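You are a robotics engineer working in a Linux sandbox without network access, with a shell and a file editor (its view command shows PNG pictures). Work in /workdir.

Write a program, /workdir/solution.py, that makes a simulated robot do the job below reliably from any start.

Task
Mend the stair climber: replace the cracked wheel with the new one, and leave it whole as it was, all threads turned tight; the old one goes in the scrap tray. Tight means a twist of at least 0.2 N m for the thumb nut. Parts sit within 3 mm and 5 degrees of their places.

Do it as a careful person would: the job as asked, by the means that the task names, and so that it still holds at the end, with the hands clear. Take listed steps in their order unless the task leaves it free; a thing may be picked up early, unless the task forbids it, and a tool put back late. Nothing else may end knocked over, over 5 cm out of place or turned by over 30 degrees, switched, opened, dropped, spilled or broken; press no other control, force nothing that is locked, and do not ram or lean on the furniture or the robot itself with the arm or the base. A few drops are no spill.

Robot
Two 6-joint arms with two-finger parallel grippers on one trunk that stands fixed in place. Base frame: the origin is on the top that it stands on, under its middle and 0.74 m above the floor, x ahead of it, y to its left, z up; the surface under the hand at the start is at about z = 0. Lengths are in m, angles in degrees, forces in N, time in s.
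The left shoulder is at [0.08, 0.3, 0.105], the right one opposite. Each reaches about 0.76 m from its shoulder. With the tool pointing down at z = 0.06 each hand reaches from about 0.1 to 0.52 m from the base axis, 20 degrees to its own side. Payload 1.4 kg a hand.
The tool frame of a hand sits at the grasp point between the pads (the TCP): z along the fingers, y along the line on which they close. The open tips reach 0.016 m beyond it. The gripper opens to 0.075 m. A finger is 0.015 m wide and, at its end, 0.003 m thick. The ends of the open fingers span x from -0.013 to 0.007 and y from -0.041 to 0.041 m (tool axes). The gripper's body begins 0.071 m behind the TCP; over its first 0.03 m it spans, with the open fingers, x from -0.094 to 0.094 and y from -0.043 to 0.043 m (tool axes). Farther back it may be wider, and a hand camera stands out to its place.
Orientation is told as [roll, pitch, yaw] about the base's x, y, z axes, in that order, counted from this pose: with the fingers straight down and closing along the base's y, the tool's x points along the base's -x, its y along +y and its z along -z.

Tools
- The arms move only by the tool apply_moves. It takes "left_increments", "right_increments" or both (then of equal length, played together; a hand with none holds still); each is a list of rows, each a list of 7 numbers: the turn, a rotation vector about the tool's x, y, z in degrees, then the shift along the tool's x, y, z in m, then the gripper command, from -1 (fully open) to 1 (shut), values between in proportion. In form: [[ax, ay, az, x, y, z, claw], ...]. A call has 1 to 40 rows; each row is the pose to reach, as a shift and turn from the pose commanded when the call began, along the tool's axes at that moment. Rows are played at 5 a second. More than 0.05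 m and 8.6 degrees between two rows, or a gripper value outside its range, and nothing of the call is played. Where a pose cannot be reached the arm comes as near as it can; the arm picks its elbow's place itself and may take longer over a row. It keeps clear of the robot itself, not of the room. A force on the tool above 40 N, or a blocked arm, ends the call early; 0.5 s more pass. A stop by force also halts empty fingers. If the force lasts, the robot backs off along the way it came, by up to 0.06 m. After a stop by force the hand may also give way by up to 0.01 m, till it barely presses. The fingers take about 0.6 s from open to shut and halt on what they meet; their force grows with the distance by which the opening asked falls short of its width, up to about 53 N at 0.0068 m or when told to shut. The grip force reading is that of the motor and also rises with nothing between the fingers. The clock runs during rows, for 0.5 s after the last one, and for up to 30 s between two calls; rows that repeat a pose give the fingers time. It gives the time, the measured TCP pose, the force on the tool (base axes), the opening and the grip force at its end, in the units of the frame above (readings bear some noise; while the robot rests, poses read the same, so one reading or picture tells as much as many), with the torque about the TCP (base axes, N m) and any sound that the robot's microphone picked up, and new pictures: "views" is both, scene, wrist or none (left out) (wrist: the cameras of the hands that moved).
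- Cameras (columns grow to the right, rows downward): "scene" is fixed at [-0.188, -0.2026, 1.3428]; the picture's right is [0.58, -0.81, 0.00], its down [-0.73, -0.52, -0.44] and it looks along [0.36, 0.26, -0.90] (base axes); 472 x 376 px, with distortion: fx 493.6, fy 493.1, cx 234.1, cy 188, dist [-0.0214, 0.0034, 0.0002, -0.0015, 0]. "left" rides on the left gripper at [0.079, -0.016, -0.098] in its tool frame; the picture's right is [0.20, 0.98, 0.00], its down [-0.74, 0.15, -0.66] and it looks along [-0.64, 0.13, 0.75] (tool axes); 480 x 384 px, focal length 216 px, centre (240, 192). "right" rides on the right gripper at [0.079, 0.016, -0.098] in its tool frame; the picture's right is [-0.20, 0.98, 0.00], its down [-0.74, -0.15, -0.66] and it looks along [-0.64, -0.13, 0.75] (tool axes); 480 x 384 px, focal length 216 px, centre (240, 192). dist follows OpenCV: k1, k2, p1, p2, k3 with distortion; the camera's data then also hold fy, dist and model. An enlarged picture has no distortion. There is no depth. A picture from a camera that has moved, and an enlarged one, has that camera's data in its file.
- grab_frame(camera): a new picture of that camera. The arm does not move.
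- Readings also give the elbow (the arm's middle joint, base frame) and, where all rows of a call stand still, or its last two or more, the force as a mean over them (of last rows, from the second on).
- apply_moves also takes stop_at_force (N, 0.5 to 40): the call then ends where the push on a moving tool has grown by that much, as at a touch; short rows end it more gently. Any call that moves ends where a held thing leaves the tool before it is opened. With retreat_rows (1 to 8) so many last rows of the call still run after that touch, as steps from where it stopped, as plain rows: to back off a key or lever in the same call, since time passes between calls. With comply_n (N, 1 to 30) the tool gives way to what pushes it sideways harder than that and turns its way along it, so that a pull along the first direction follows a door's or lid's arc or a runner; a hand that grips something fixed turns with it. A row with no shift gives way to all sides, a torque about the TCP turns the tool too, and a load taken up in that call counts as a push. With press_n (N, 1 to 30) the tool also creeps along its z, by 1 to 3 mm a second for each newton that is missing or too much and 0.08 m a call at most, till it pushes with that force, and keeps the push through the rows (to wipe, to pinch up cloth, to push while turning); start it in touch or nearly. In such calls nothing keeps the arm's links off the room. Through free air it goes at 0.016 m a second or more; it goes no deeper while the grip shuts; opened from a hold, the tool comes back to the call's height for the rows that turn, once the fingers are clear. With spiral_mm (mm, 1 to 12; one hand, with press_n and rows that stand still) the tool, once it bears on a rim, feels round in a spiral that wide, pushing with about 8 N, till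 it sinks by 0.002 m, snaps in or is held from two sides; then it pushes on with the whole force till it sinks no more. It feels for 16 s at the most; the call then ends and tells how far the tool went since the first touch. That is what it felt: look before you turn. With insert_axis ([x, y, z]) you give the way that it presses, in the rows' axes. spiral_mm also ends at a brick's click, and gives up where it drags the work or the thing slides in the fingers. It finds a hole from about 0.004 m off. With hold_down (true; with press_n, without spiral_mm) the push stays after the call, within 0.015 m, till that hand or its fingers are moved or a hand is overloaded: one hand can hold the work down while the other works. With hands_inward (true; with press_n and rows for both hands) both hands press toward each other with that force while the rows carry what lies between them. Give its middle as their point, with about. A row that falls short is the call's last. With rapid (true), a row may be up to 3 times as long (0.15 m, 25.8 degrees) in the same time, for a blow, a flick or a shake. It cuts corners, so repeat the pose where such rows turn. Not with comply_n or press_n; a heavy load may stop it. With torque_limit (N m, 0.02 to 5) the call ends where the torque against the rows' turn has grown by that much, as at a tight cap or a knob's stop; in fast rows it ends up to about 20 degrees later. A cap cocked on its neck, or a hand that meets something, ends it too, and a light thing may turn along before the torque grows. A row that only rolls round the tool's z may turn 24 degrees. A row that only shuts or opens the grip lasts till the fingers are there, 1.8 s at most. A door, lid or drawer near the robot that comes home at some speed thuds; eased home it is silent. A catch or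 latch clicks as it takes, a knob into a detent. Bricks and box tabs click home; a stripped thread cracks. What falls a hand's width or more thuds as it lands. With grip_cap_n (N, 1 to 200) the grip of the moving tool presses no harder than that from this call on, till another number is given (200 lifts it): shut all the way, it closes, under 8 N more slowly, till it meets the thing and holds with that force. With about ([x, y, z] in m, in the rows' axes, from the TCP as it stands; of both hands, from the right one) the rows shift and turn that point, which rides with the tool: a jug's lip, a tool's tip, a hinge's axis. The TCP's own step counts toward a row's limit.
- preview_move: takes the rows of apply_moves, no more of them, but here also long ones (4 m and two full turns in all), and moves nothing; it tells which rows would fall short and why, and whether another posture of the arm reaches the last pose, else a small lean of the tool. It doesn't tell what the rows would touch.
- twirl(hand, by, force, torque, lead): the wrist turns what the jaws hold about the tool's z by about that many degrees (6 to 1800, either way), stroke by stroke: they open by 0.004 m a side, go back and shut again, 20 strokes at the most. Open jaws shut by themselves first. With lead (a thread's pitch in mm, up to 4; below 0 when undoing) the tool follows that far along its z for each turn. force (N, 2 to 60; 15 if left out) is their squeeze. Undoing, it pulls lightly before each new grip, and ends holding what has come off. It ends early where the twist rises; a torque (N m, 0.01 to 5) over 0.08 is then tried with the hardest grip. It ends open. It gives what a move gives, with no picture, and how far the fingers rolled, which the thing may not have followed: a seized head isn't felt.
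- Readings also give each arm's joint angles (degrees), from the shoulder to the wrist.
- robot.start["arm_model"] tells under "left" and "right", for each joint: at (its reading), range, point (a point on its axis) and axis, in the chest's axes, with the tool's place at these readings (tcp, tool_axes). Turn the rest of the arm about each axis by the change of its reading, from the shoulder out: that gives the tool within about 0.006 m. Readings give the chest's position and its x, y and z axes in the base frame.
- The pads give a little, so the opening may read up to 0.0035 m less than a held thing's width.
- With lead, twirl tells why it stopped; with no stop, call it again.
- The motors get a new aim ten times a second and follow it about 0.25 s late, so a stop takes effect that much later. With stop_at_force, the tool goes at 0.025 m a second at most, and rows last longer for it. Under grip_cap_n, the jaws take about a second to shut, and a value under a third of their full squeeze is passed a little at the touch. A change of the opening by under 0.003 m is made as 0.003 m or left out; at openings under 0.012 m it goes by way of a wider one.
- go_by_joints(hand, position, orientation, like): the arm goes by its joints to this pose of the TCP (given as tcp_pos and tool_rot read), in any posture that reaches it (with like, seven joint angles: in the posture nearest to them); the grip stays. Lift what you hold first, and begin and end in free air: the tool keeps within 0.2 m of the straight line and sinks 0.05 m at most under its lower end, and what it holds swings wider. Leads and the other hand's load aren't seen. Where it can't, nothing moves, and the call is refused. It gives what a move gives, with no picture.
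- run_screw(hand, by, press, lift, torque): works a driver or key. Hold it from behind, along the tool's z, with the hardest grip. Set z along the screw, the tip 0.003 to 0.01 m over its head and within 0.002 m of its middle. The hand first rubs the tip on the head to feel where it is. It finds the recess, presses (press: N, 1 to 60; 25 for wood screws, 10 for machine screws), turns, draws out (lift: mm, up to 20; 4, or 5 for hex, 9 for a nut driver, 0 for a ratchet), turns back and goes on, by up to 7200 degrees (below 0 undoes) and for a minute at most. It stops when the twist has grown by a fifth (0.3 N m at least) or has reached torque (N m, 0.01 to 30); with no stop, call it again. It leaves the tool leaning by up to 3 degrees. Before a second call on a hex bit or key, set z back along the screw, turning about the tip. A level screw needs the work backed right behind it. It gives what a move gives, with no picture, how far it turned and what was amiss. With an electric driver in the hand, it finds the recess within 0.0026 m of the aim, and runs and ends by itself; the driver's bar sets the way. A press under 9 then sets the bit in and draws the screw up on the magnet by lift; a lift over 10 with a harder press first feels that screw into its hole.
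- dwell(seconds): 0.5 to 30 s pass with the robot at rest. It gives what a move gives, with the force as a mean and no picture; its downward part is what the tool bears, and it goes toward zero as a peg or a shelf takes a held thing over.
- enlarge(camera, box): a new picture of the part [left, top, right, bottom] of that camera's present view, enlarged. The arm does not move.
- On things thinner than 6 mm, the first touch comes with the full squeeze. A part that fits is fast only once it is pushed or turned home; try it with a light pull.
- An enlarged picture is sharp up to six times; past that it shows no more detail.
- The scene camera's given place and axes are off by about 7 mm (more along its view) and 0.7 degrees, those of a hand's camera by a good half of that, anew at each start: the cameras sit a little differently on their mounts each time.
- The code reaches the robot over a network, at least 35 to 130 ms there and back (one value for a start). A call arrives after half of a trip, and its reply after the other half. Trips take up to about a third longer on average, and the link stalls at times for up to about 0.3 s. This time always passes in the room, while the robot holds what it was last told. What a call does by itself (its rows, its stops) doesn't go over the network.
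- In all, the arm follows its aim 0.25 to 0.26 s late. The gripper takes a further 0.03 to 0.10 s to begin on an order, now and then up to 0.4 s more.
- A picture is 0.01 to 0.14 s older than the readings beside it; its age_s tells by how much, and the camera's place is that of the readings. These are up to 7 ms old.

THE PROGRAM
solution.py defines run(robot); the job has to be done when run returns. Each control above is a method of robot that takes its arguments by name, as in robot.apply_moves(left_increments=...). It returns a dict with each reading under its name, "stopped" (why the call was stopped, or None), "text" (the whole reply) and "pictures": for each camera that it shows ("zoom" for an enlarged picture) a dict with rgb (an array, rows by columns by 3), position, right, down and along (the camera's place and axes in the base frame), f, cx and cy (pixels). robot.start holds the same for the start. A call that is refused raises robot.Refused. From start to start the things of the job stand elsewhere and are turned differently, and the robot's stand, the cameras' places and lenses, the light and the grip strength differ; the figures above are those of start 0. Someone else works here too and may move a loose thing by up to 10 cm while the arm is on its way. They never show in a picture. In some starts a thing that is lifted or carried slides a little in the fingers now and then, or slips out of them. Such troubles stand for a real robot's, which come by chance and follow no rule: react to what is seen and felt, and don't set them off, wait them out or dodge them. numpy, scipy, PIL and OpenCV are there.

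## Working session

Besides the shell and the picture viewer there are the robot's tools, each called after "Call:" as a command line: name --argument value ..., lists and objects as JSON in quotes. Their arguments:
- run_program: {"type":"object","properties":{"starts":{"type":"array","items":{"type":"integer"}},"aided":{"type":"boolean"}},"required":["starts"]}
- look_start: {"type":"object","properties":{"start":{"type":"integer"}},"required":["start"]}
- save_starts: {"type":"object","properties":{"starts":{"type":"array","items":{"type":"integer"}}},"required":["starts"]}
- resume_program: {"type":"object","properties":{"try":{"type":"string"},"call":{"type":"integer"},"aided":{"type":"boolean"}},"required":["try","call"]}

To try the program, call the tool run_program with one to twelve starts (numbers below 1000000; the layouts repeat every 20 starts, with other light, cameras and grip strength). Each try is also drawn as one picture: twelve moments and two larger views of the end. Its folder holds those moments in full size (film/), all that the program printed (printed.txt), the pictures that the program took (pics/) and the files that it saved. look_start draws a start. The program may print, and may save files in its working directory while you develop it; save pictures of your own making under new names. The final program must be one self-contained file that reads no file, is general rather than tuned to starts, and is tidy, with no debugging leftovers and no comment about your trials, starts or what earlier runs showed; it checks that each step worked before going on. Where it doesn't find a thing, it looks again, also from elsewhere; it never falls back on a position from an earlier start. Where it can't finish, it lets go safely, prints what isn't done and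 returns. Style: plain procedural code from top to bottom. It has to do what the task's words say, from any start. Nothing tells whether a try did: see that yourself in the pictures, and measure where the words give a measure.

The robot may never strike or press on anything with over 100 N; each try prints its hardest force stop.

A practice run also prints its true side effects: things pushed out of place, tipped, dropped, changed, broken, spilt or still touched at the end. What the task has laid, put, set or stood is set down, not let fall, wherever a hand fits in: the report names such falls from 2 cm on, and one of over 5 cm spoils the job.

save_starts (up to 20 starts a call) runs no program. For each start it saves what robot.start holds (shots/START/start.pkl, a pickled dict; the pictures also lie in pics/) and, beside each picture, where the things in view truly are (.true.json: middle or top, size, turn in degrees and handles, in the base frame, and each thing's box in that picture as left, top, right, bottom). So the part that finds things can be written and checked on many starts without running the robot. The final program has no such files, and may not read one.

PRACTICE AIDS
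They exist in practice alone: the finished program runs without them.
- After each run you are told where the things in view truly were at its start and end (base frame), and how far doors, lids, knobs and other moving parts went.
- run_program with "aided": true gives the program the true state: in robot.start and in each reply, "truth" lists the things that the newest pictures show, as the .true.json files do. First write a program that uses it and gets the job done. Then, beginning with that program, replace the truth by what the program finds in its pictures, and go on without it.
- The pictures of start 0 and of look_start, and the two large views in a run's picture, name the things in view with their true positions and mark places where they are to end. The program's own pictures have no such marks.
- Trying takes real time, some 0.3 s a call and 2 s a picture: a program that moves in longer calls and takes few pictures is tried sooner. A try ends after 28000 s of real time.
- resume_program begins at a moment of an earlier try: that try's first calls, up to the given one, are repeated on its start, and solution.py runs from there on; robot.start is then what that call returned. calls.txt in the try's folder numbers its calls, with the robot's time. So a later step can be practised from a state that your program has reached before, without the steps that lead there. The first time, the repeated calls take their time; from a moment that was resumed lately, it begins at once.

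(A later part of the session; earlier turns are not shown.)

```bash
cd /workdir && wc -l src/*.py && cat build.sh && cat src/a_head.py src/d_arm.py
```

```text
  149 src/a_head.py
  207 src/b_shapes.py
  249 src/c_vision.py
  225 src/d_arm.py
  165 src/e_sense.py
  241 src/f_bench.py
  271 src/g_handle.py
  148 src/h_nuts.py
  148 src/i_job.py
  119 src/z_dev.py
 1922 total
#!/bin/bash
# usage: build.sh [experiment.py]  (dev build)
cd /workdir
python3 - "$@" <<'P'
import sys,glob
parts=sorted(glob.glob('src/[a-y]_*.py'))
if sys.argv[1:]!=['final']: parts+=['src/z_dev.py']+sys.argv[1:]
open('solution.py','w').write('\n\n'.join(open(p).read().rstrip('\n')+'\n' for p in parts))
P
python3 -m py_compile solution.py
"""Mend the stair climber: change its cracked wheel and close it up again.

Poses are 4 x 4 matrices. The arm's readings are off by millimetres and degrees, so the hand's
camera measures each part by fitting its outline, and the arm is steered by those measurements.
"""
import cv2
import numpy as np
from scipy.ndimage import distance_transform_edt, map_coordinates
from scipy.spatial import ConvexHull
from scipy.spatial.transform import Rotation

# The climber (m). Its frame lies on the bench under its middle, x toward the front axle.
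# A part's frame lies in the middle of its foot.
AXLE_CIRCLE = 0.054
WHEEL_SEAT, PLATE_SEAT, NUT_SEAT, STUD_TOP = 0.025, 0.066, 0.071, 0.080
THREAD_PITCH, THREAD_LENGTH = 0.001, 0.006
TIGHT = 0.45  # N m beyond the wrist's own friction; the task asks for 0.2

# The edges that the cameras see.
BOARD = {"back": -0.0649, "front": 0.0849, "side": 0.085, "top": 0.0182, "foot": 0.001}
STAR = {"corner": 0.0232, "side": 0.014, "end": 0.0138, "top": 0.0044, "foot": 0.0006,
        "hole": 0.0057, "boss": 0.0269, "lower": 0.0197}
WHEEL = {"rim": 0.02805, "rim height": 0.0305, "bore": 0.00575, "hub": 0.0396}
TYRE = [(radius, 0.02 + side * height) for radius, height in ((0.038, 0.004), (0.0372, 0.0077), (0.0346, 0.0108))
        for side in (-1, 1)]
NUT = {"ring": 0.00546, "lower ring": 0.0052, "height": 0.0149, "radius": 0.01245, "lobe": 0.00036, "top": 0.0138, "foot": 0.0036}
NUT_BODY = [(0.0092, 0.0), (0.0128, 0.0036), (0.0128, 0.0138), (0.0113, 0.0149)]
TRAY = {"length": 0.16, "width": 0.12, "rim": 0.035, "floor": 0.004}
LEAFLET = {"nearest": 0.125, "slope": 0.6}

# For each kind of part: its size, its width where it is gripped, the TCP's height over its foot,
# the height of what shows where it lies, and the tilts (degrees) at which it may lie after a fall.
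KINDS = {"nut": {"radius": 0.014, "height": 0.015, "width": 0.0245, "grip": 0.020, "mark": 0.010, "tilts": (25, 90, 180)},
         "plate": {"radius": 0.068, "height": 0.027, "width": 0.029, "grip": 0.025, "mark": 0.005, "tilts": (18, 36)},
         "wheel": {"radius": 0.038, "height": 0.040, "width": 0.023, "grip": 0.0475, "mark": 0.036, "tilts": (25, 50, 80)},
         "tray": {"radius": 0.1, "height": 0.035, "mark": 0.025, "tilts": ()}}

# The hand and the arm.
TIP, PADS = 0.016, 0.012  # the fingers' ends, and where they grip, lie this far beyond the TCP
WRIST = np.array([0.0, 0.0, -0.2])
FULL_OPENING, FINGER_ROOM = 0.075, 0.018
MOST_PITCH = 36.0  # degrees; with more, the gripper's body would meet the bench
ASKEW = 4.5  # degrees by which a part may sit tilted in the fingers when it is put on
JOINTS = [0, 1, 3, 4, 5, 6]  # of the seven joint readings, the ones that exist
LAG = np.array([0.4, 0.9, 0.8, 0.65, 0.6, 0.55])  # degrees by which friction holds each joint back
LEAST_BEND = 38.0  # degrees; with a straighter elbow the arm no longer follows its rows well
DOWN = np.diag([-1.0, 1.0, -1.0])
UP = np.array([0.0, 0.0, 1.0])

# Picture channels; each outline names the one that is higher inside it than outside.
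LIGHT, DARK, TEAL, WOOD, WARM, RED, GREY = range(7)


class Trouble(Exception):
    """A step can't be finished."""


class Slipped(Exception):
    """The held part has left the fingers."""


# ---------------------------------------------------------------- geometry

def pose(position=(0, 0, 0), rotation=None):
    T = np.eye(4)
    T[:3, 3] = position
    if rotation is not None:
        T[:3, :3] = rotation
    return T


def turn(vector):
    """Rotation matrix of a rotation vector in radians."""
    return cv2.Rodrigues(np.asarray(vector, float))[0]


def turn_vector(rotation):
    return Rotation.from_matrix(rotation).as_rotvec()


def level(position, yaw=0.0):
    return pose(position, turn(UP * np.radians(yaw)))


def unit(vector):
    return vector / (np.linalg.norm(vector, axis=-1, keepdims=True) + 1e-12)


def toward(yaw):
    return np.array([np.cos(np.radians(yaw)), np.sin(np.radians(yaw)), 0.0])


def hand_down(position, yaw):
    return level(position, yaw) @ pose(rotation=DOWN)


def raised(T, height):
    return pose((0, 0, height)) @ T


def pitched(angle):
    """A turn of the tool about the line on which the fingertips close."""
    return pose(UP * PADS) @ pose(rotation=turn((0, np.radians(angle), 0))) @ pose(-UP * PADS)


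def inverse(T):
    return pose(-T[:3, :3].T @ T[:3, 3], T[:3, :3].T)


def carry(T, points):
    return np.asarray(points) @ T[:3, :3].T + T[:3, 3]


def difference(A, B):
    """Shift and turn, in base axes, that take pose B to pose A."""
    return np.r_[A[:3, 3] - B[:3, 3], turn_vector(A[:3, :3] @ B[:3, :3].T)]


def nudged(T, step):
    return pose(T[:3, 3] + step[:3], turn(step[3:]) @ T[:3, :3])


def spun(T, angle):
    return nudged(T, np.r_[0, 0, 0, UP * np.radians(angle)])


def heading(T):
    return np.degrees(np.arctan2(-T[0, 1], T[1, 1]))


def lean(T, direction=UP):
    """The angle between a pose's z and a direction."""
    return np.degrees(np.arccos(np.clip(T[:3, 2] @ direction, -1, 1)))


def pitch_along(grasp):
    """By how much the tool has to pitch to point down the axis of a part that lies so in its frame."""
    return np.degrees(np.arctan2(-grasp[0, 2], -grasp[2, 2]))


def wrapped(angle, period=360.0):
    return (angle + period / 2) % period - period / 2


def distance(a, b):
    return float(np.hypot(a[0] - b[0], a[1] - b[1]))


AXLES = [toward(120 * k) * AXLE_CIRCLE for k in range(3)]
# ---------------------------------------------------------------- moving an arm
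# An arm keeps q (its joint readings), aim (the joints last commanded) and offset (what has to be
# added to q to get where the tool truly is).

def make_arm(robot, side):
    model, chest = robot.start["arm_model"][side], np.array(robot.start["chest position"])
    axes = np.array(model["axis"], float)[JOINTS]
    arm = {"robot": robot, "side": side, "at": np.array(model["at"], float)[JOINTS],
           "range": np.array(model["range"], float)[JOINTS], "points": np.array(model["point"])[JOINTS] + chest,
           "axes": axes / np.linalg.norm(axes, axis=1, keepdims=True),
           "tool_at": pose(model["tcp"] + chest, Rotation.from_matrix(np.transpose(model["tool_axes"])).as_matrix()),
           "offset": np.zeros(6), "claw": -1.0, "held": None, "grasp": None, "calibrated": False}
    arm["range"][2, 0] = LEAST_BEND
    read(arm, robot.start)
    picture = robot.start["pictures"][side]
    arm["mount"] = inverse(forward(arm, arm["q"])[0]) @ camera_pose(picture)
    arm["lens"] = make_view(picture, np.eye(4))
    arm["aim"], arm["rest"] = arm["q"], arm["q"]
    return arm


def forward(arm, q):
    """The tool's pose at these joint angles, and how it changes with each degree of them."""
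    T, points, axes = np.eye(4), [], []
    for point, axis, angle in zip(arm["points"], arm["axes"], np.radians(q - arm["at"])):
        points.append(carry(T, point))
        axes.append(T[:3, :3] @ axis)
        rotation = turn(axis * angle)
        T = T @ pose(point - rotation @ point, rotation)
    T = T @ arm["tool_at"]
    return T, np.radians(np.c_[np.cross(axes, T[:3, 3] - points), axes]).T


def bearing(arm, position):
    """The direction in which the arm stretches to get there."""
    return np.degrees(np.arctan2(position[1] - arm["points"][0, 1], position[0] - arm["points"][0, 0]))


def stretch(arm, position):
    return distance(position, arm["points"][0])


def from_other_arm(arm, position):
    """How far a position, or each of several, lies from the other arm, which rests stretched out ahead."""
    return np.sign(arm["points"][0, 1]) * (position[..., 1] + arm["points"][0, 1])


def roll(arm, T):
    """A tool pose's yaw, counted on from the bearing as the wrist has to turn."""
    return bearing(arm, T[:3, 3]) + wrapped(heading(T) - bearing(arm, T[:3, 3]))


def solve(arm, T, seed=None):
    """The joint angles for a pose, or None."""
    facing, senses = bearing(arm, T[:3, 3]), np.sign(arm["axes"][:, 2])
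    q = np.r_[facing * senses[0], arm["at"][1:5], (roll(arm, T) - facing) * senses[5]] if seed is None else seed
    for _ in range(25):
        reached, slopes = forward(arm, q)
        miss = difference(T, reached)
        if np.abs(miss).max() < 1e-6:
            return q
        step = np.linalg.solve(slopes.T @ slopes + 1e-10 * np.eye(6), slopes.T @ miss)
        q = q + step * min(1.0, 30 / np.abs(step).max())
    return None


def room(arm, q):
    """Degrees left to the nearest end of a joint."""
    return -np.inf if q is None else min((q - arm["range"][:, 0]).min(), (arm["range"][:, 1] - q).min())


def joints_for(arm, T, seed=None):
    """The readings at which the tool truly has this pose, or None."""
    q = solve(arm, T, seed)
    return None if q is None else q - arm["offset"]


def leaning(arm, T, angle):
    """The pose with the fingers leant away from the shoulder, about their ends."""
    ends = pose(UP * PADS)
    return nudged(T @ ends, np.r_[0, 0, 0, np.radians(angle) * toward(bearing(arm, T[:3, 3]) - 90)]) @ inverse(ends)


def eased(arm, T, seed=None):
    """The joints for a pose, leaning the hand as little as the arm requires."""
    def joints(angle):
        return joints_for(arm, leaning(arm, T, angle), seed)

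    least = next((angle for angle in range(0, 49, 4) if room(arm, joints(angle)) > 2), None)
    if least is None:
        raise Trouble("a place is out of the arm's reach")
    for step in (2, 1, 0.5, 0.25, 0.12, 0.06):
        if least > 0 and room(arm, joints(least - step)) > 2:
            least -= step
    return joints(least)


def tool(arm):
    return forward(arm, arm["q"] + arm["offset"])[0]


def read(arm, reply):
    side = arm["side"]
    rotation = Rotation.from_euler("xyz", reply[side + "_tool_rot"], degrees=True).as_matrix() @ DOWN
    coarse = np.array(reply[side + "_joint angles"], float)[JOINTS]
    fine = solve(arm, pose(reply[side + "_tcp_pos"], rotation), coarse)
    arm["q"] = coarse if fine is None else fine
    arm["opening"] = reply[side + "_width"]
    arm["reply"] = reply


def increments(arm, joints):
    """The rows that take the tool from its commanded pose through the poses at these joints."""
    rows, turned = [], np.zeros(3)
    for q in joints:
        T = inverse(forward(arm, arm["aim"])[0]) @ forward(arm, q)[0]
        short = turn_vector(T[:3, :3])
        turned = min(short, short - 2 * np.pi * unit(short), key=lambda vector: np.linalg.norm(vector - turned))
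        rows.append(np.r_[np.degrees(turned), T[:3, 3], arm["claw"]].round(6).tolist())
    return {arm["side"] + "_increments": rows}


def command(arm, aims, opening=None, **options):
    """Sets the fingers, if told to, and plays these joint aims. Returns why the move was stopped, if it was."""
    if opening is not None:
        arm["claw"] = float(np.clip(1 - 2 * opening / FULL_OPENING, -1, 1))
        aims = [arm["aim"]] + list(aims)
    longest_turn = 24 if options.get("rapid") else 7.5
    rows = [arm["aim"]]
    for aim in aims:
        step = difference(forward(arm, aim)[0], forward(arm, rows[-1])[0])
        count = int(max(np.linalg.norm(step[:3]) / 0.04, np.degrees(np.linalg.norm(step[3:])) / longest_turn)) + 1
        rows += list(np.linspace(rows[-1], aim, count + 1)[1:])
    for first in range(1, len(rows), 40):
        reply = arm["robot"].apply_moves(**increments(arm, rows[first:first + 40]), **options)
        read(arm, reply)
        arm["aim"] = rows[first:first + 40][-1]
        if reply["stopped"] or (fell_short(arm) and np.abs(arm["aim"] - arm["q"]).max() > 8):
            arm["aim"] = arm["q"]
        if arm["held"] and arm["opening"] < KINDS[arm["held"]["kind"]]["width"] - 0.008:
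            raise Slipped
        if reply["stopped"]:
            return reply["stopped"]
    return None


def fell_short(arm):
    return "out of reach" in arm["reply"]["text"]


def bears(arm):
    """Whether the tool meets more force than the joints' friction accounts for."""
    return np.linalg.norm(arm["reply"][arm["side"] + "_force"]) > 15


def correct_aim(arm, miss):
    """What a joint misses in free air shows how far its aim is off."""
    if not fell_short(arm) and not bears(arm):
        arm["aim"] = arm["aim"] + miss


def follow(arm, path, free=True, **options):
    """Leads the joints along a path, each aim ahead of it by what friction holds back."""
    steps = np.diff([arm["q"]] + list(path), axis=0)
    moving = np.abs(steps).sum(0) > 0.12
    aims = list(path + LAG * np.sign(steps) * moving)
    stopped = command(arm, aims + aims[-1:] * 2, **options)
    if free and not stopped:
        steady = (abs(np.sign(steps[-3:]).sum(0)) == 3) & (abs(steps[-3:].sum(0)) > 0.8)
        correct_aim(arm, steady * np.clip(0.6 * (arm["q"] - path[-1]), -1, 1))
    return stopped


def line(arm, start, end, pace):
    """The joints along a straight way between two poses, bent round the shoulder and rolling as the wrist allows."""
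    first, last = roll(arm, start), roll(arm, end)
    step = difference(spun(end, first - last), start)
    count = int(max(np.linalg.norm(step[:3]) / pace, np.hypot(last - first, np.degrees(np.linalg.norm(step[3:]))) / 7)) + 1
    nearest, path = min(stretch(arm, start[:3, 3]), stretch(arm, end[:3, 3]), 0.2), [None]
    for share in np.arange(1, count + 1) / count:
        T = spun(nudged(start, share * step), share * (last - first))
        T[:3, 3] += max(0.0, nearest - stretch(arm, T[:3, 3])) * toward(bearing(arm, T[:3, 3]))
        path.append(eased(arm, T, path[-1]))
    return path[1:]


def clears_robot(arm, T):
    """Whether the arm gets down to this pose, and a little beyond, without meeting the robot's body or other arm."""
    if stretch(arm, T[:3, 3]) > 0.22 and min(np.hypot(*T[:2, 3]), from_other_arm(arm, T[:3, 3])) > 0.25:
        return True
    beyond = pose(-0.006 * (toward(bearing(arm, T[:3, 3])) + UP)) @ T
    path = line(arm, tool(arm), raised(T, 0.08), 0.05)[-39:] + [eased(arm, beyond)]
    return "would meet" not in arm["robot"].preview_move(**increments(arm, path))["text"]


def move(arm, T, pace=0.02, **options):
    return follow(arm, line(arm, tool(arm), T, pace), **options)


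def settle(arm, T, tolerance=0.0006, tries=4):
    """Brings the tool to a pose in free air, from above, with all play taken up for a descent."""
    goal = eased(arm, T)
    slopes = forward(arm, goal)[1]
    sinking = np.linalg.solve(slopes, [0, 0, -0.012, 0, 0, 0])
    sinking = np.where(np.abs(sinking) > 0.25, np.sign(sinking) * np.maximum(np.abs(sinking), 0.9), 0.0)
    for _ in range(tries):
        sideways = (sinking == 0) * (np.abs(goal - arm["q"]) > 0.06)
        back = goal - sinking - 0.9 * sideways
        back = np.clip(back, arm["range"][:, 0] + 1, arm["range"][:, 1] - 1)
        away = np.sign(back - arm["q"]) * (back != goal)
        ramp = [back + share * (goal - back) + LAG * np.sign(goal - back) for share in (0.25, 0.5, 0.75, 1, 1, 1, 1)]
        command(arm, [back + LAG * away] * 3 + ramp)
        correct_aim(arm, (back != goal) * np.clip(arm["q"] - goal, -3, 3))
        miss = slopes @ (arm["q"] - goal)
        if np.linalg.norm(miss[:2]) < tolerance and np.linalg.norm(np.r_[miss[2], 0.1 * miss[3:]]) < 2.5 * tolerance:
            break


def grip(arm, opening, **options):
    command(arm, [], opening, **options)


def relax(arm):
    """Takes the push off whatever the tool bears on."""
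    command(arm, [(arm["aim"] + arm["q"]) / 2, arm["q"], arm["q"]])
```

```bash
cd /workdir && cat src/f_bench.py src/g_handle.py
```

```text
# ---------------------------------------------------------------- getting about over the bench

def loose(job, but):
    """The things that are known to lie on the bench or in the tray."""
    return [part for part in job["parts"] if part["place"] in ("bench", "tray") and part["pose"] is not None and part is not but]


def obstacles(job, but=None):
    """Everything known to stand on the bench, as solids."""
    local = np.array(climber_solids(job, but) + board_solids())
    solids = np.c_[carry(job["climber"], local[:, :3] * [1, 1, 0])[:, :2], local[:, 2:]].tolist()
    return np.array(solids + [solid for part in loose(job, but) for solid in solids_of(part["kind"], part["pose"])])


def overlap(points, solids, margin):
    """How far the points would have to rise to be clear over all solids within the margin."""
    near = np.linalg.norm(points[:, None, :2] - solids[:, :2], axis=-1) < solids[:, 2] + margin
    return max(0.0, ((solids[:, 4] - points[:, None, 2]) * near).max())


def load_points(arm):
    points = hand_points(arm["opening"])
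    if arm["held"]:
        solids = solids_of(arm["held"]["kind"], np.eye(4))
        points = np.vstack([points] + [carry(arm["grasp"], hull_of(solid)[:12]) for solid in solids])
    return points


def travel(arm, job, goal, opening=None):
    """Goes up, across and down to a pose, no higher than it takes to clear what is on the way."""
    start, solids, points = tool(arm), obstacles(job), load_points(arm)
    if distance(start[:3, 3], goal[:3, 3]) > 0.04:
        # A loose thing may have been moved anywhere.
        solids = np.vstack([solids, [0, 0, 1, 0, KINDS["wheel"]["height"]]])
    height = max(start[2, 3], goal[2, 3])
    for _ in range(4):
        lifted, over = raised(start, height - start[2, 3]), raised(goal, height - goal[2, 3])
        across = line(arm, lifted, over, 0.02)
        rise = max(overlap(carry(raised(forward(arm, q + arm["offset"])[0], -0.014), points), solids, 0.02)
                   for q in across)
        if rise < 0.001:
            break
        height += rise
    path = line(arm, start, lifted, 0.01) if height > start[2, 3] + 0.002 else []
    path += across + (line(arm, over, goal, 0.01) if height > goal[2, 3] + 0.002 else [])
    if follow(arm, path, opening=opening):
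        raise Trouble("the hand ran into something")


def clear_of_robot(job, position, margin):
    """Whether a position, or each of several, lies ahead of the trunk and this far from it and the shoulders."""
    feet = np.array([arm["points"][0, :2] for arm in job["arms"]] + [(-0.03, 0)])
    ahead = position[..., 0] > margin - 0.1
    return ahead & (np.linalg.norm(position[..., None, :2] - feet, axis=-1).min(-1) > margin)


def leans_safely(T):
    """Whether a hand at this pose keeps its body off the bench and its wrist from the trunk."""
    tcp, wrist = np.linalg.norm(carry(T, [(0, 0, 0), WRIST])[:, :2], axis=1)
    return lean(T, -UP) < MOST_PITCH + 3 and wrist > min(tcp, 0.25) - 0.02


def into_leaflet(job, T, points):
    """How far a hand at this pose may reach into the leaflet, which leans back beyond the climber's front."""
    local = inverse(job["climber"]) @ T
    x, _, z = carry(local, np.vstack([points, WRIST])).T
    return max(0.0, (x - LEAFLET["slope"] * z).max() - max(LEAFLET["nearest"], local[0, 3] + 0.02))


def rated_poses(arm, job, part, make_pose, rise):
    """The tool poses, by yaw, at which the hand is clear and can also stand higher: (cost, pose)."""
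    solids, points = obstacles(job, but=part), hand_points(KINDS[part["kind"]]["width"] + FINGER_ROOM)
    facing, rated = bearing(arm, make_pose(0)[:3, 3]), []
    for angle in (0, 30, -30, 60, -60, 90, -90):
        T = make_pose(facing + angle)
        if not leans_safely(T):
            continue
        try:
            low, high = (forward(arm, eased(arm, raised(T, up)) + arm["offset"])[0] for up in (0, rise))
        except Trouble:
            continue
        # Open fingers bear a lean about their closing line better than one across it.
        weights = [1 if arm["held"] else 3, 1, 1]
        forced = [np.linalg.norm(weights * turn_vector(T[:3, :3].T @ reached[:3, :3])) for reached in (low, high)]
        crowding = sum(overlap(carry(low, points), solids, margin) > 0 for margin in (0.004, 0.008, 0.012, 0.016, 0.02))
        if crowding < 5:
            rated.append((np.degrees(np.mean(forced)) + abs(angle) / 120 + 3 * crowding + 500 * into_leaflet(job, low, points), low))
    return rated


def grasp_poses(arm, job, part, where):
    """Poses of the tool round a part that lies there, the cheaper the more nearly they are along its axis."""
    axis, pads = where[:3, 2], carry(where, UP * (KINDS[part["kind"]]["grip"] - PADS))

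    def at(yaw, pitch):
        across = unit(toward(yaw + 90) - (toward(yaw + 90) @ axis) * axis)
        down = unit(across[2] * across - UP)
        T = pose(pads - PADS * down, np.c_[np.cross(across, down), across, down])
        return T @ pitched(np.clip(pitch_along(inverse(T) @ where), -MOST_PITCH, MOST_PITCH) if pitch is None else pitch)

    def rated(pitch):
        return [(cost + abs(pitch_along(inverse(T) @ where)) / 2, T)
                for cost, T in rated_poses(arm, job, part, lambda yaw: at(yaw, pitch), 0.0) if cost < 30]

    in_line = rated(None)
    if in_line and stretch(arm, pads) > 0.18 and lean(where) < 8:
        return in_line
    # Close to the shoulder or to other things, or beside a tilted part, the hand may have no room to be in line.
    return in_line + [entry for pitch in (0, 15, -15, 28, -28, MOST_PITCH, -MOST_PITCH) for entry in rated(pitch)]


def placing_poses(arm, job, position, rise=0.0):
    """Poses of the tool that hold its part at this position, turned any way, as nearly upright as it can."""
    pitch = pitch_along(arm["grasp"])
    back = inverse(pitched(np.clip(pitch, -MOST_PITCH, MOST_PITCH) - pitch) @ arm["grasp"])
    return rated_poses(arm, job, arm["held"], lambda yaw: level(position, yaw - heading(back)) @ back, rise)


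def best_pose(arm, rated):
    return next((T for _, T in sorted(rated, key=lambda entry: entry[0]) if clears_robot(arm, T)), None)


def has_room(arm, job, part, spot):
    """Whether the hand can work at a spot; to right an overturned part it has to lean both ways there."""
    overturned = arm["held"] is part and lean(arm["grasp"], -UP) > 2 * MOST_PITCH
    point = spot + UP * KINDS[part["kind"]]["grip"]
    for pitch in (0, MOST_PITCH, -MOST_PITCH) if overturned else (0,):
        rated = rated_poses(arm, job, part, lambda yaw: hand_down(point, yaw) @ pitched(pitch), 0.0)
        if not any(cost < (7 if pitch else 10) for cost, _ in rated):
            return False
    return True


def choose_spot(arms, job, part):
    """A bare spot on the bench near the climber where these arms can set the part down and take it again."""
    grid, radius = job["grid"], KINDS[part["kind"]]["radius"]
    taken = obstacles(job, but=part)[:, :3].tolist() + job["blocked"]
    taken += [[*other["spot"][:2], KINDS[other["kind"]]["radius"] + 0.008]
              for other in job["parts"] if other is not part and other["spot"] is not None]
    taken = np.array(taken + [[*carry(job["climber"], (0.01, y, 0))[:2], 0.085] for y in (-0.03, 0.03)])
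    gap = (np.linalg.norm(grid[..., None, :] - taken[:, :2], axis=-1) - taken[:, 2]).min(-1) - radius
    unseen = np.maximum(0, radius + 0.015 - distance_transform_edt(job["bare"]) * (grid[1, 0, 0] - grid[0, 0, 0]))
    offsets = grid - job["climber"][:2, 3]
    cost = np.linalg.norm(offsets, axis=-1) + 8 * unseen + 2 * np.maximum(0, 0.055 - gap)
    for arm in arms:
        out = np.linalg.norm(grid - arm["points"][0, :2], axis=-1)
        cost = cost + 3 * np.maximum(0, out - 0.37) + 3 * np.maximum(0, 0.22 - out)
        cost = cost + 8 * np.maximum(0, 0.21 - from_other_arm(arm, grid))
    # The leaflet stands beyond the climber's front.
    cost[(gap < 0.02) | (offsets @ job["climber"][:2, 0] > 0.05) | ~clear_of_robot(job, grid, 0.185)] = np.inf
    while np.isfinite(cost.min()):
        spot = np.r_[grid[np.unravel_index(np.argmin(cost), cost.shape)], 0]
        if all(has_room(arm, job, part, spot) for arm in arms):
            return spot
        cost[np.linalg.norm(grid - spot[:2], axis=-1) < 0.015] = np.inf
    raise Trouble("there is no room on the bench for the " + part["name"])


def spot_is_bare(arm, spot, radius):
    view = past_load(arm, hand_view(arm, around(pose(spot), radius + 0.06, 0, 0)))
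    grid = ground_grid(spot, radius + 0.06, 0.003)
    bare, shown = bare_bench(view, grid)
    return (shown & ~bare & (np.linalg.norm(grid - spot[:2], axis=-1) < radius + 0.005)).sum() < 12


def viewpoint(arm, job, position, angle=0):
    """A pose as near over the position as is safe, from which the hand's camera has it in view."""
    for share in np.linspace(1, 0, 21):
        point = job["climber"][:3, 3] + share * (position - job["climber"][:3, 3]) * [1, 1, 0]
        if clear_of_robot(job, point, 0.19) and from_other_arm(arm, point) > 0.2 and stretch(arm, point) < 0.42 \
                and carry(inverse(job["climber"]), point)[0] < 0.06:
            break
    return hand_down(point + UP * 0.15, bearing(arm, point) + angle)


def known_marks(job, but):
    """The places at which the other nuts and wheels and the plate show, and how near to each this part can lie."""
    marks, gaps = [], []
    for part in job["parts"]:
        T = job["climber"] @ part["seat"] if part["place"] == "climber" else part["pose"]
        if part is not but and part["place"] not in ("hand", "lost") and T is not None and part["kind"] != "tray":
            marks.append(carry(T, UP * KINDS[part["kind"]]["mark"]))
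            gaps.append(1.2 * KINDS[part["kind"]]["radius"] if part["kind"] == but["kind"] else 0.012)
    return np.array(marks), np.array(gaps)


def sightings(view, job, part, centre, half, foot=0.0):
    """Places in the view where the part may lie: within reach, and not in line with another part."""
    eye, (marks, gaps), places = view["camera"][:3, 3], known_marks(job, part), []
    for T in find_parts(view, part["kind"], centre, half, foot):
        mark = carry(T, UP * KINDS[part["kind"]]["mark"])
        apart = np.linalg.norm(np.cross(marks - mark, unit(mark - eye)), axis=1) > np.maximum(0.016, 0.7 * gaps)
        if (apart.all() or part["kind"] in ("plate", "tray")) and clear_of_robot(job, mark, 0.09) \
                and carry(inverse(job["climber"]), mark)[0] < 0.19:
            places.append(T)
    return places[:4]


def rated_sightings(view, job, part, centre, half):
    """The sightings, each with how well the part's outline fits there: (support, place)."""
    return [(max(support for support, _ in fit_fallen(view, part["kind"], T)), T) for T in sightings(view, job, part, centre, half)]


def make_out(arm, job, part, place):
    """The pose near this one at which the hand's camera makes out the part, on the bench or the climber, or None."""
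    kind, view = part["kind"], past_load(arm, hand_view(arm))
    guesses = [T for foot in (0.0, 0.035, 0.07) for T in sightings(view, job, part, place[:3, 3], 0.18, foot)
               if foot == 0 or distance(T[:3, 3], job["climber"][:3, 3]) < 0.13] + [place]
    if part["seat"] is not None and distance(place[:3, 3], (job["climber"] @ part["seat"])[:3, 3]) < 0.12:
        guesses.insert(0, job["climber"] @ part["seat"])
    # The climber's lower star looks much like the plate.
    (marks, gaps), star, best = known_marks(job, part), carry(job["climber"], UP * (STAR["lower"] + 0.005)), (0.5, None)
    for guess in guesses:
        for support, seen in fit_fallen(view_of(arm, kind, guess, 0.02), kind, guess):
            mark = carry(seen, UP * KINDS[kind]["mark"])
            if support > best[0] and (np.linalg.norm(marks - mark, axis=1) > gaps).all() and np.linalg.norm(star - mark) > 0.012:
                best = (support, seen)
        if best[0] > 0.7:
            break
    return best[1]


def search(arm, job, part):
    """Yields where a lost part is, looking where it was, where the scene camera sees its like, and round about."""
    last = job["climber"] if part["pose"] is None else part["pose"]
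    places = [pose(reach * toward(360 * k / count)) @ last
              for reach, count in ((0.0, 1), (0.1, 5), (0.22, 8)) for k in range(count)]
    half, hints = 0.5 if part["kind"] == "tray" else 0.2, []
    while places:
        place = places.pop(0)
        travel(arm, job, viewpoint(arm, job, place[:3, 3]))
        if distance(tool(arm)[:3, 3], job["climber"][:3, 3]) < 0.1:
            align(arm, job)
        seen = make_out(arm, job, part, place)
        if seen is not None:
            yield seen
        for support, T in rated_sightings(scene_view(job, around(place, half, 0, 0)), job, part, place[:3, 3], half):
            likely = support > 0.7 or part["kind"] == "tray"
            if len(hints) < 8 + 8 * likely and all(distance(T[:3, 3], hint[:3, 3]) > 0.02 for hint in hints):
                hints.append(T)
                places.insert(0 if likely else len(places), T)
# ---------------------------------------------------------------- taking and placing

def middle(part):
    return carry(part["pose"], UP * KINDS[part["kind"]]["height"] / 2)


def clearance(part):
    """From its grip, the hand has to rise this far for the fingertips to be clear over a part."""
    kind = KINDS[part["kind"]]
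    return kind["height"] + TIP + (0.006 if lean(part["pose"]) < 8 else 0.014) - kind["grip"]


def hover_over(arm, job, part):
    """Brings the open fingers over a part and measures it. Returns the pose to grip it at, or None."""
    for _ in range(3):
        rated, before, was = grasp_poses(arm, job, part, part["pose"]), part["pose"], middle(part)
        if part["kind"] == "plate" and part["place"] == "bench":
            # The plate goes back the way round that it was, so the wrist has to be at ease over its seat too.
            needed = heading(job["climber"]) - heading(before) - bearing(arm, job["climber"][:3, 3])
            rated = [(cost + abs(wrapped(heading(T) + needed)) / 60, T) for cost, T in rated]
        goal = best_pose(arm, rated)
        if goal is None:
            break
        travel(arm, job, goal @ pose(-UP * (clearance(part) + 0.008)), KINDS[part["kind"]]["width"] + FINGER_ROOM)
        if not see(arm, job, part):
            break
        if distance(middle(part), was) < 0.008 and lean(part["pose"], before[:3, 2]) < 10:
            return pose(middle(part) - was) @ goal
    return None


def over_tray(arm, job, tray):
    """Brings the held wheel over the middle of the tray. Returns the pose that sets it in, or None."""
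    goal = best_pose(arm, [entry for entry in placing_poses(arm, job, tray["pose"][:3, 3]) if entry[0] < 14])
    for _ in range(5):
        if goal is None:
            break
        travel(arm, job, raised(goal, TRAY["rim"] + 0.025))
        if not see(arm, job, tray):
            break
        floor = tray["pose"][:3, 3] + UP * TRAY["floor"]
        goal = pose(floor - (goal @ arm["grasp"])[:3, 3]) @ goal
        if distance(floor, (tool(arm) @ arm["grasp"])[:3, 3]) < 0.01:
            return goal
    return None


def find(arm, job, part, hover):
    """Hovers over a thing, wherever it has got to. Returns what hover gives."""
    if part["place"] == "climber":
        part["pose"] = job["climber"] @ part["seat"]
    found = None if part["pose"] is None or part["place"] == "lost" else hover(arm, job, part)
    if found is None and part["place"] != "climber":
        last, part["place"] = part["pose"], "lost"
        for _, place in zip(range(3), search(arm, job, part)):
            if part["kind"] == "plate":
                place = place @ level((0, 0, 0), 120 * round(wrapped(heading(last) - heading(place)) / 120))
            part["pose"], part["place"] = place, "bench"
            for other in loose(job, but=part):
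                if distance(middle(other), middle(part)) < KINDS[other["kind"]]["radius"] + 0.09:
                    see(arm, job, other)
            found = hover(arm, job, part)
            if found is not None:
                break
    return found


def straddle(arm, job, part, goal):
    """Centres the open fingers over a part and lowers them round it. False if it has moved or they miss it."""
    offset = goal[:3, 3] - middle(part)

    def target(height):
        return pose(middle(part) + offset, goal[:3, :3]) @ pose(-UP * height)

    def miss(height):
        return np.abs(carry(inverse(target(height)), tool(arm)[:3, 3]))

    for attempt in range(6):
        settle(arm, target(clearance(part)), 0.001, tries=2)
        if not see(arm, job, part):
            break
        if miss(clearance(part)).max() < 0.004:
            move(arm, target(0), 0.004)
            allowed = np.array([0.002, 0.003, 0.002]) * (1 + 0.2 * attempt)
            if not bears(arm) and see(arm, job, part) and (miss(0) < allowed).all():
                return True
            move(arm, tool(arm) @ pose(-UP * clearance(part)), 0.006)
    return False


def close_on(arm, part):
    grip(arm, 0.0)
    if abs(arm["opening"] - KINDS[part["kind"]]["width"]) > 0.004:
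        grip(arm, KINDS[part["kind"]]["width"] + FINGER_ROOM)
        return False
    return True


def hold(arm, part):
    """Notes that the part is in the fingers."""
    grasp = inverse(tool(arm)) @ part["pose"]
    grasp[1, 3] = 0.0
    arm["held"], arm["grasp"], part["place"] = part, grasp, "hand"


def take(arm, job, part):
    """Picks a loose part off the bench or the climber."""
    for _ in range(4):
        goal = find(arm, job, part, hover_over)
        if goal is None:
            raise Trouble("the " + part["name"] + " can't be found within reach")
        if straddle(arm, job, part, goal) and close_on(arm, part):
            height = STUD_TOP + 0.008 - part["pose"][2, 3] if part["place"] == "climber" else 0.014
            hold(arm, part)
            start = tool(arm)
            move(arm, raised(start, height), 0.004, free=False)
            if bears(arm) and tool(arm)[2, 3] - start[2, 3] < height / 2:
                raise Trouble("the " + part["name"] + " doesn't come off")
            see_grasp(arm)
            return
    raise Trouble("the " + part["name"] + " can't be gripped")


def lower(arm, goal, push, pace=0.004):
    """Aims the tool a little below the goal. Returns how far above that aim something holds it."""
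    move(arm, raised(goal, -push), pace, free=False)
    return tool(arm)[2, 3] - goal[2, 3] + push


def let_go(arm, place):
    part = arm["held"]
    relax(arm)
    T = tool(arm) @ arm["grasp"]
    part["pose"], part["place"], arm["held"] = level(T[:3, 3], heading(T)), place if lean(T) < 20 else "lost", None
    grip(arm, KINDS[part["kind"]]["width"] + FINGER_ROOM)


def set_down(arm, job, goal, place):
    """Lowers the held part till it stands, and lets go. False if the arm doesn't get down there."""
    part = arm["held"]
    see_grasp(arm)
    travel(arm, job, raised(goal, 0.015))
    for push in np.arange(0.005, 0.03, 0.004):
        if lower(arm, goal, push) > 0.0035:
            break
    if fell_short(arm) and tool(arm)[2, 3] > goal[2, 3] + 0.006:
        relax(arm)
        return False
    let_go(arm, place)
    if part["place"] != "lost":
        see(arm, job, part)
    move(arm, raised(tool(arm), 0.025), 0.008)
    return True


def park(arm, job, arms):
    """Sets the held part down on a bare spot that all these arms reach."""
    part = arm["held"]
    radius = KINDS[part["kind"]]["radius"]
    for _ in range(6):
        if part["spot"] is None:
            part["spot"] = choose_spot(arms, job, part)
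        goal = best_pose(arm, placing_poses(arm, job, part["spot"]))
        if goal is not None:
            travel(arm, job, raised(goal, 0.05))
            if spot_is_bare(arm, part["spot"], radius) and set_down(arm, job, goal, "bench"):
                part["spot"] = None
                return
        job["blocked"].append([*part["spot"][:2], 0.01])
        part["spot"] = None
    raise Trouble("there is no room on the bench for the " + part["name"])


def reaches_tray(arm, job):
    T = job["tray"]["pose"]
    return T is None or (stretch(arm, T[:3, 3]) < 0.54 and from_other_arm(arm, T[:3, 3]) > 0.16)


def scrap(arm, job):
    """Sets the held wheel down in the scrap tray or, if that is too far, where the other arm gets at it."""
    wheel, tray = arm["held"], job["tray"]
    goal = find(arm, job, tray, over_tray) if reaches_tray(arm, job) else None
    if goal is None or not set_down(arm, job, goal, "tray"):
        park(arm, job, job["arms"])
    else:
        x, y, z = carry(inverse(tray["pose"]), wheel["pose"][:3, 3])
        if abs(x) > TRAY["length"] / 2 or abs(y) > TRAY["width"] / 2 or z > TRAY["rim"] / 2:
            wheel["place"] = "bench"


def with_part(arm, job, part, step):
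    """Takes the part and does the step with it; a part that slips out is found and taken again."""
    for _ in range(5):
        try:
            if part["kind"] == "nut" and part["place"] == "climber":
                undo(arm, job, part)
            elif arm["held"] is not part:
                take(arm, job, part)
                straighten(arm, job, MOST_PITCH)
            return step()
        except Slipped:
            last = tool(arm) @ arm["grasp"]
            part["pose"], part["place"], arm["held"] = level((*last[:2, 3], 0), heading(last)), "lost", None
    raise Trouble("the " + part["name"] + " keeps slipping out of the fingers")


def straighten(arm, job, allowed):
    """Sets a part that sits askew in the fingers down, as upright as can be, and takes it afresh."""
    part = arm["held"]
    for _ in range(8):
        if lean(arm["grasp"], -UP) < allowed:
            return
        part["spot"] = None
        park(arm, job, [arm])
        take(arm, job, part)
    raise Trouble("the " + part["name"] + " can't be held straight")


def line_up(arm, job, height, yaw, tolerance):
    """Hovers with the held part this high over its seat, in line with it as closely as the camera tells."""
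    part = arm["held"]
    seat = raised(job["climber"] @ part["seat"], height)

    def goal():
        back = inverse(arm["grasp"])
        return (seat if yaw is None else level(seat[:3, 3], yaw - heading(back))) @ back

    travel(arm, job, raised(goal(), 0.004))
    align(arm, job)
    see_grasp(arm)
    # The plate has to be in line at its three holes, the others at their middle.
    points = np.array(AXLES if yaw is None else [np.zeros(3)])
    for attempt in range(10):
        settle(arm, goal(), tolerance, tries=2)
        if not align(arm, job):
            raise Trouble("the climber can't be seen past the " + part["name"])
        miss = np.linalg.norm((carry(tool(arm) @ arm["grasp"], points) - carry(seat, points))[:, :2], axis=1).max()
        if miss < tolerance * (1 + 0.1 * attempt):
            break
    return raised(goal(), -height)


def sink(arm, height):
    """Aims straight down by this much from where the tool is. Returns how far it stays above that."""
    return lower(arm, tool(arm), height, 0.003)


def put_on(arm, job):
    """Slides the held wheel or plate down over its studs onto its seat."""
    part = arm["held"]
    seat = job["climber"] @ part["seat"]
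    height = STUD_TOP + 0.003 - seat[2, 3]
    straighten(arm, job, ASKEW)
    best = best_pose(arm, placing_poses(arm, job, seat[:3, 3], height + 0.012))
    if best is None:
        raise Trouble("the hand has no room to put the " + part["name"] + " on")
    yaw = None if part["kind"] == "plate" else heading(best)
    for _ in range(8):
        goal = line_up(arm, job, height, yaw, 0.0005 if yaw is None else 0.0008)
        while True:
            left = tool(arm)[2, 3] - goal[2, 3]
            if sink(arm, min(left + 0.006, 0.02)) > 0.004:
                break
        align(arm, job)
        see_grasp(arm)
        if (tool(arm) @ arm["grasp"])[2, 3] - seat[2, 3] < 0.0025:
            let_go(arm, "climber")
            move(arm, raised(tool(arm), 0.025), 0.006)
            return
        move(arm, raised(goal, height + 0.004), 0.004, free=False)
    raise Trouble("the " + part["name"] + " doesn't go on")
```

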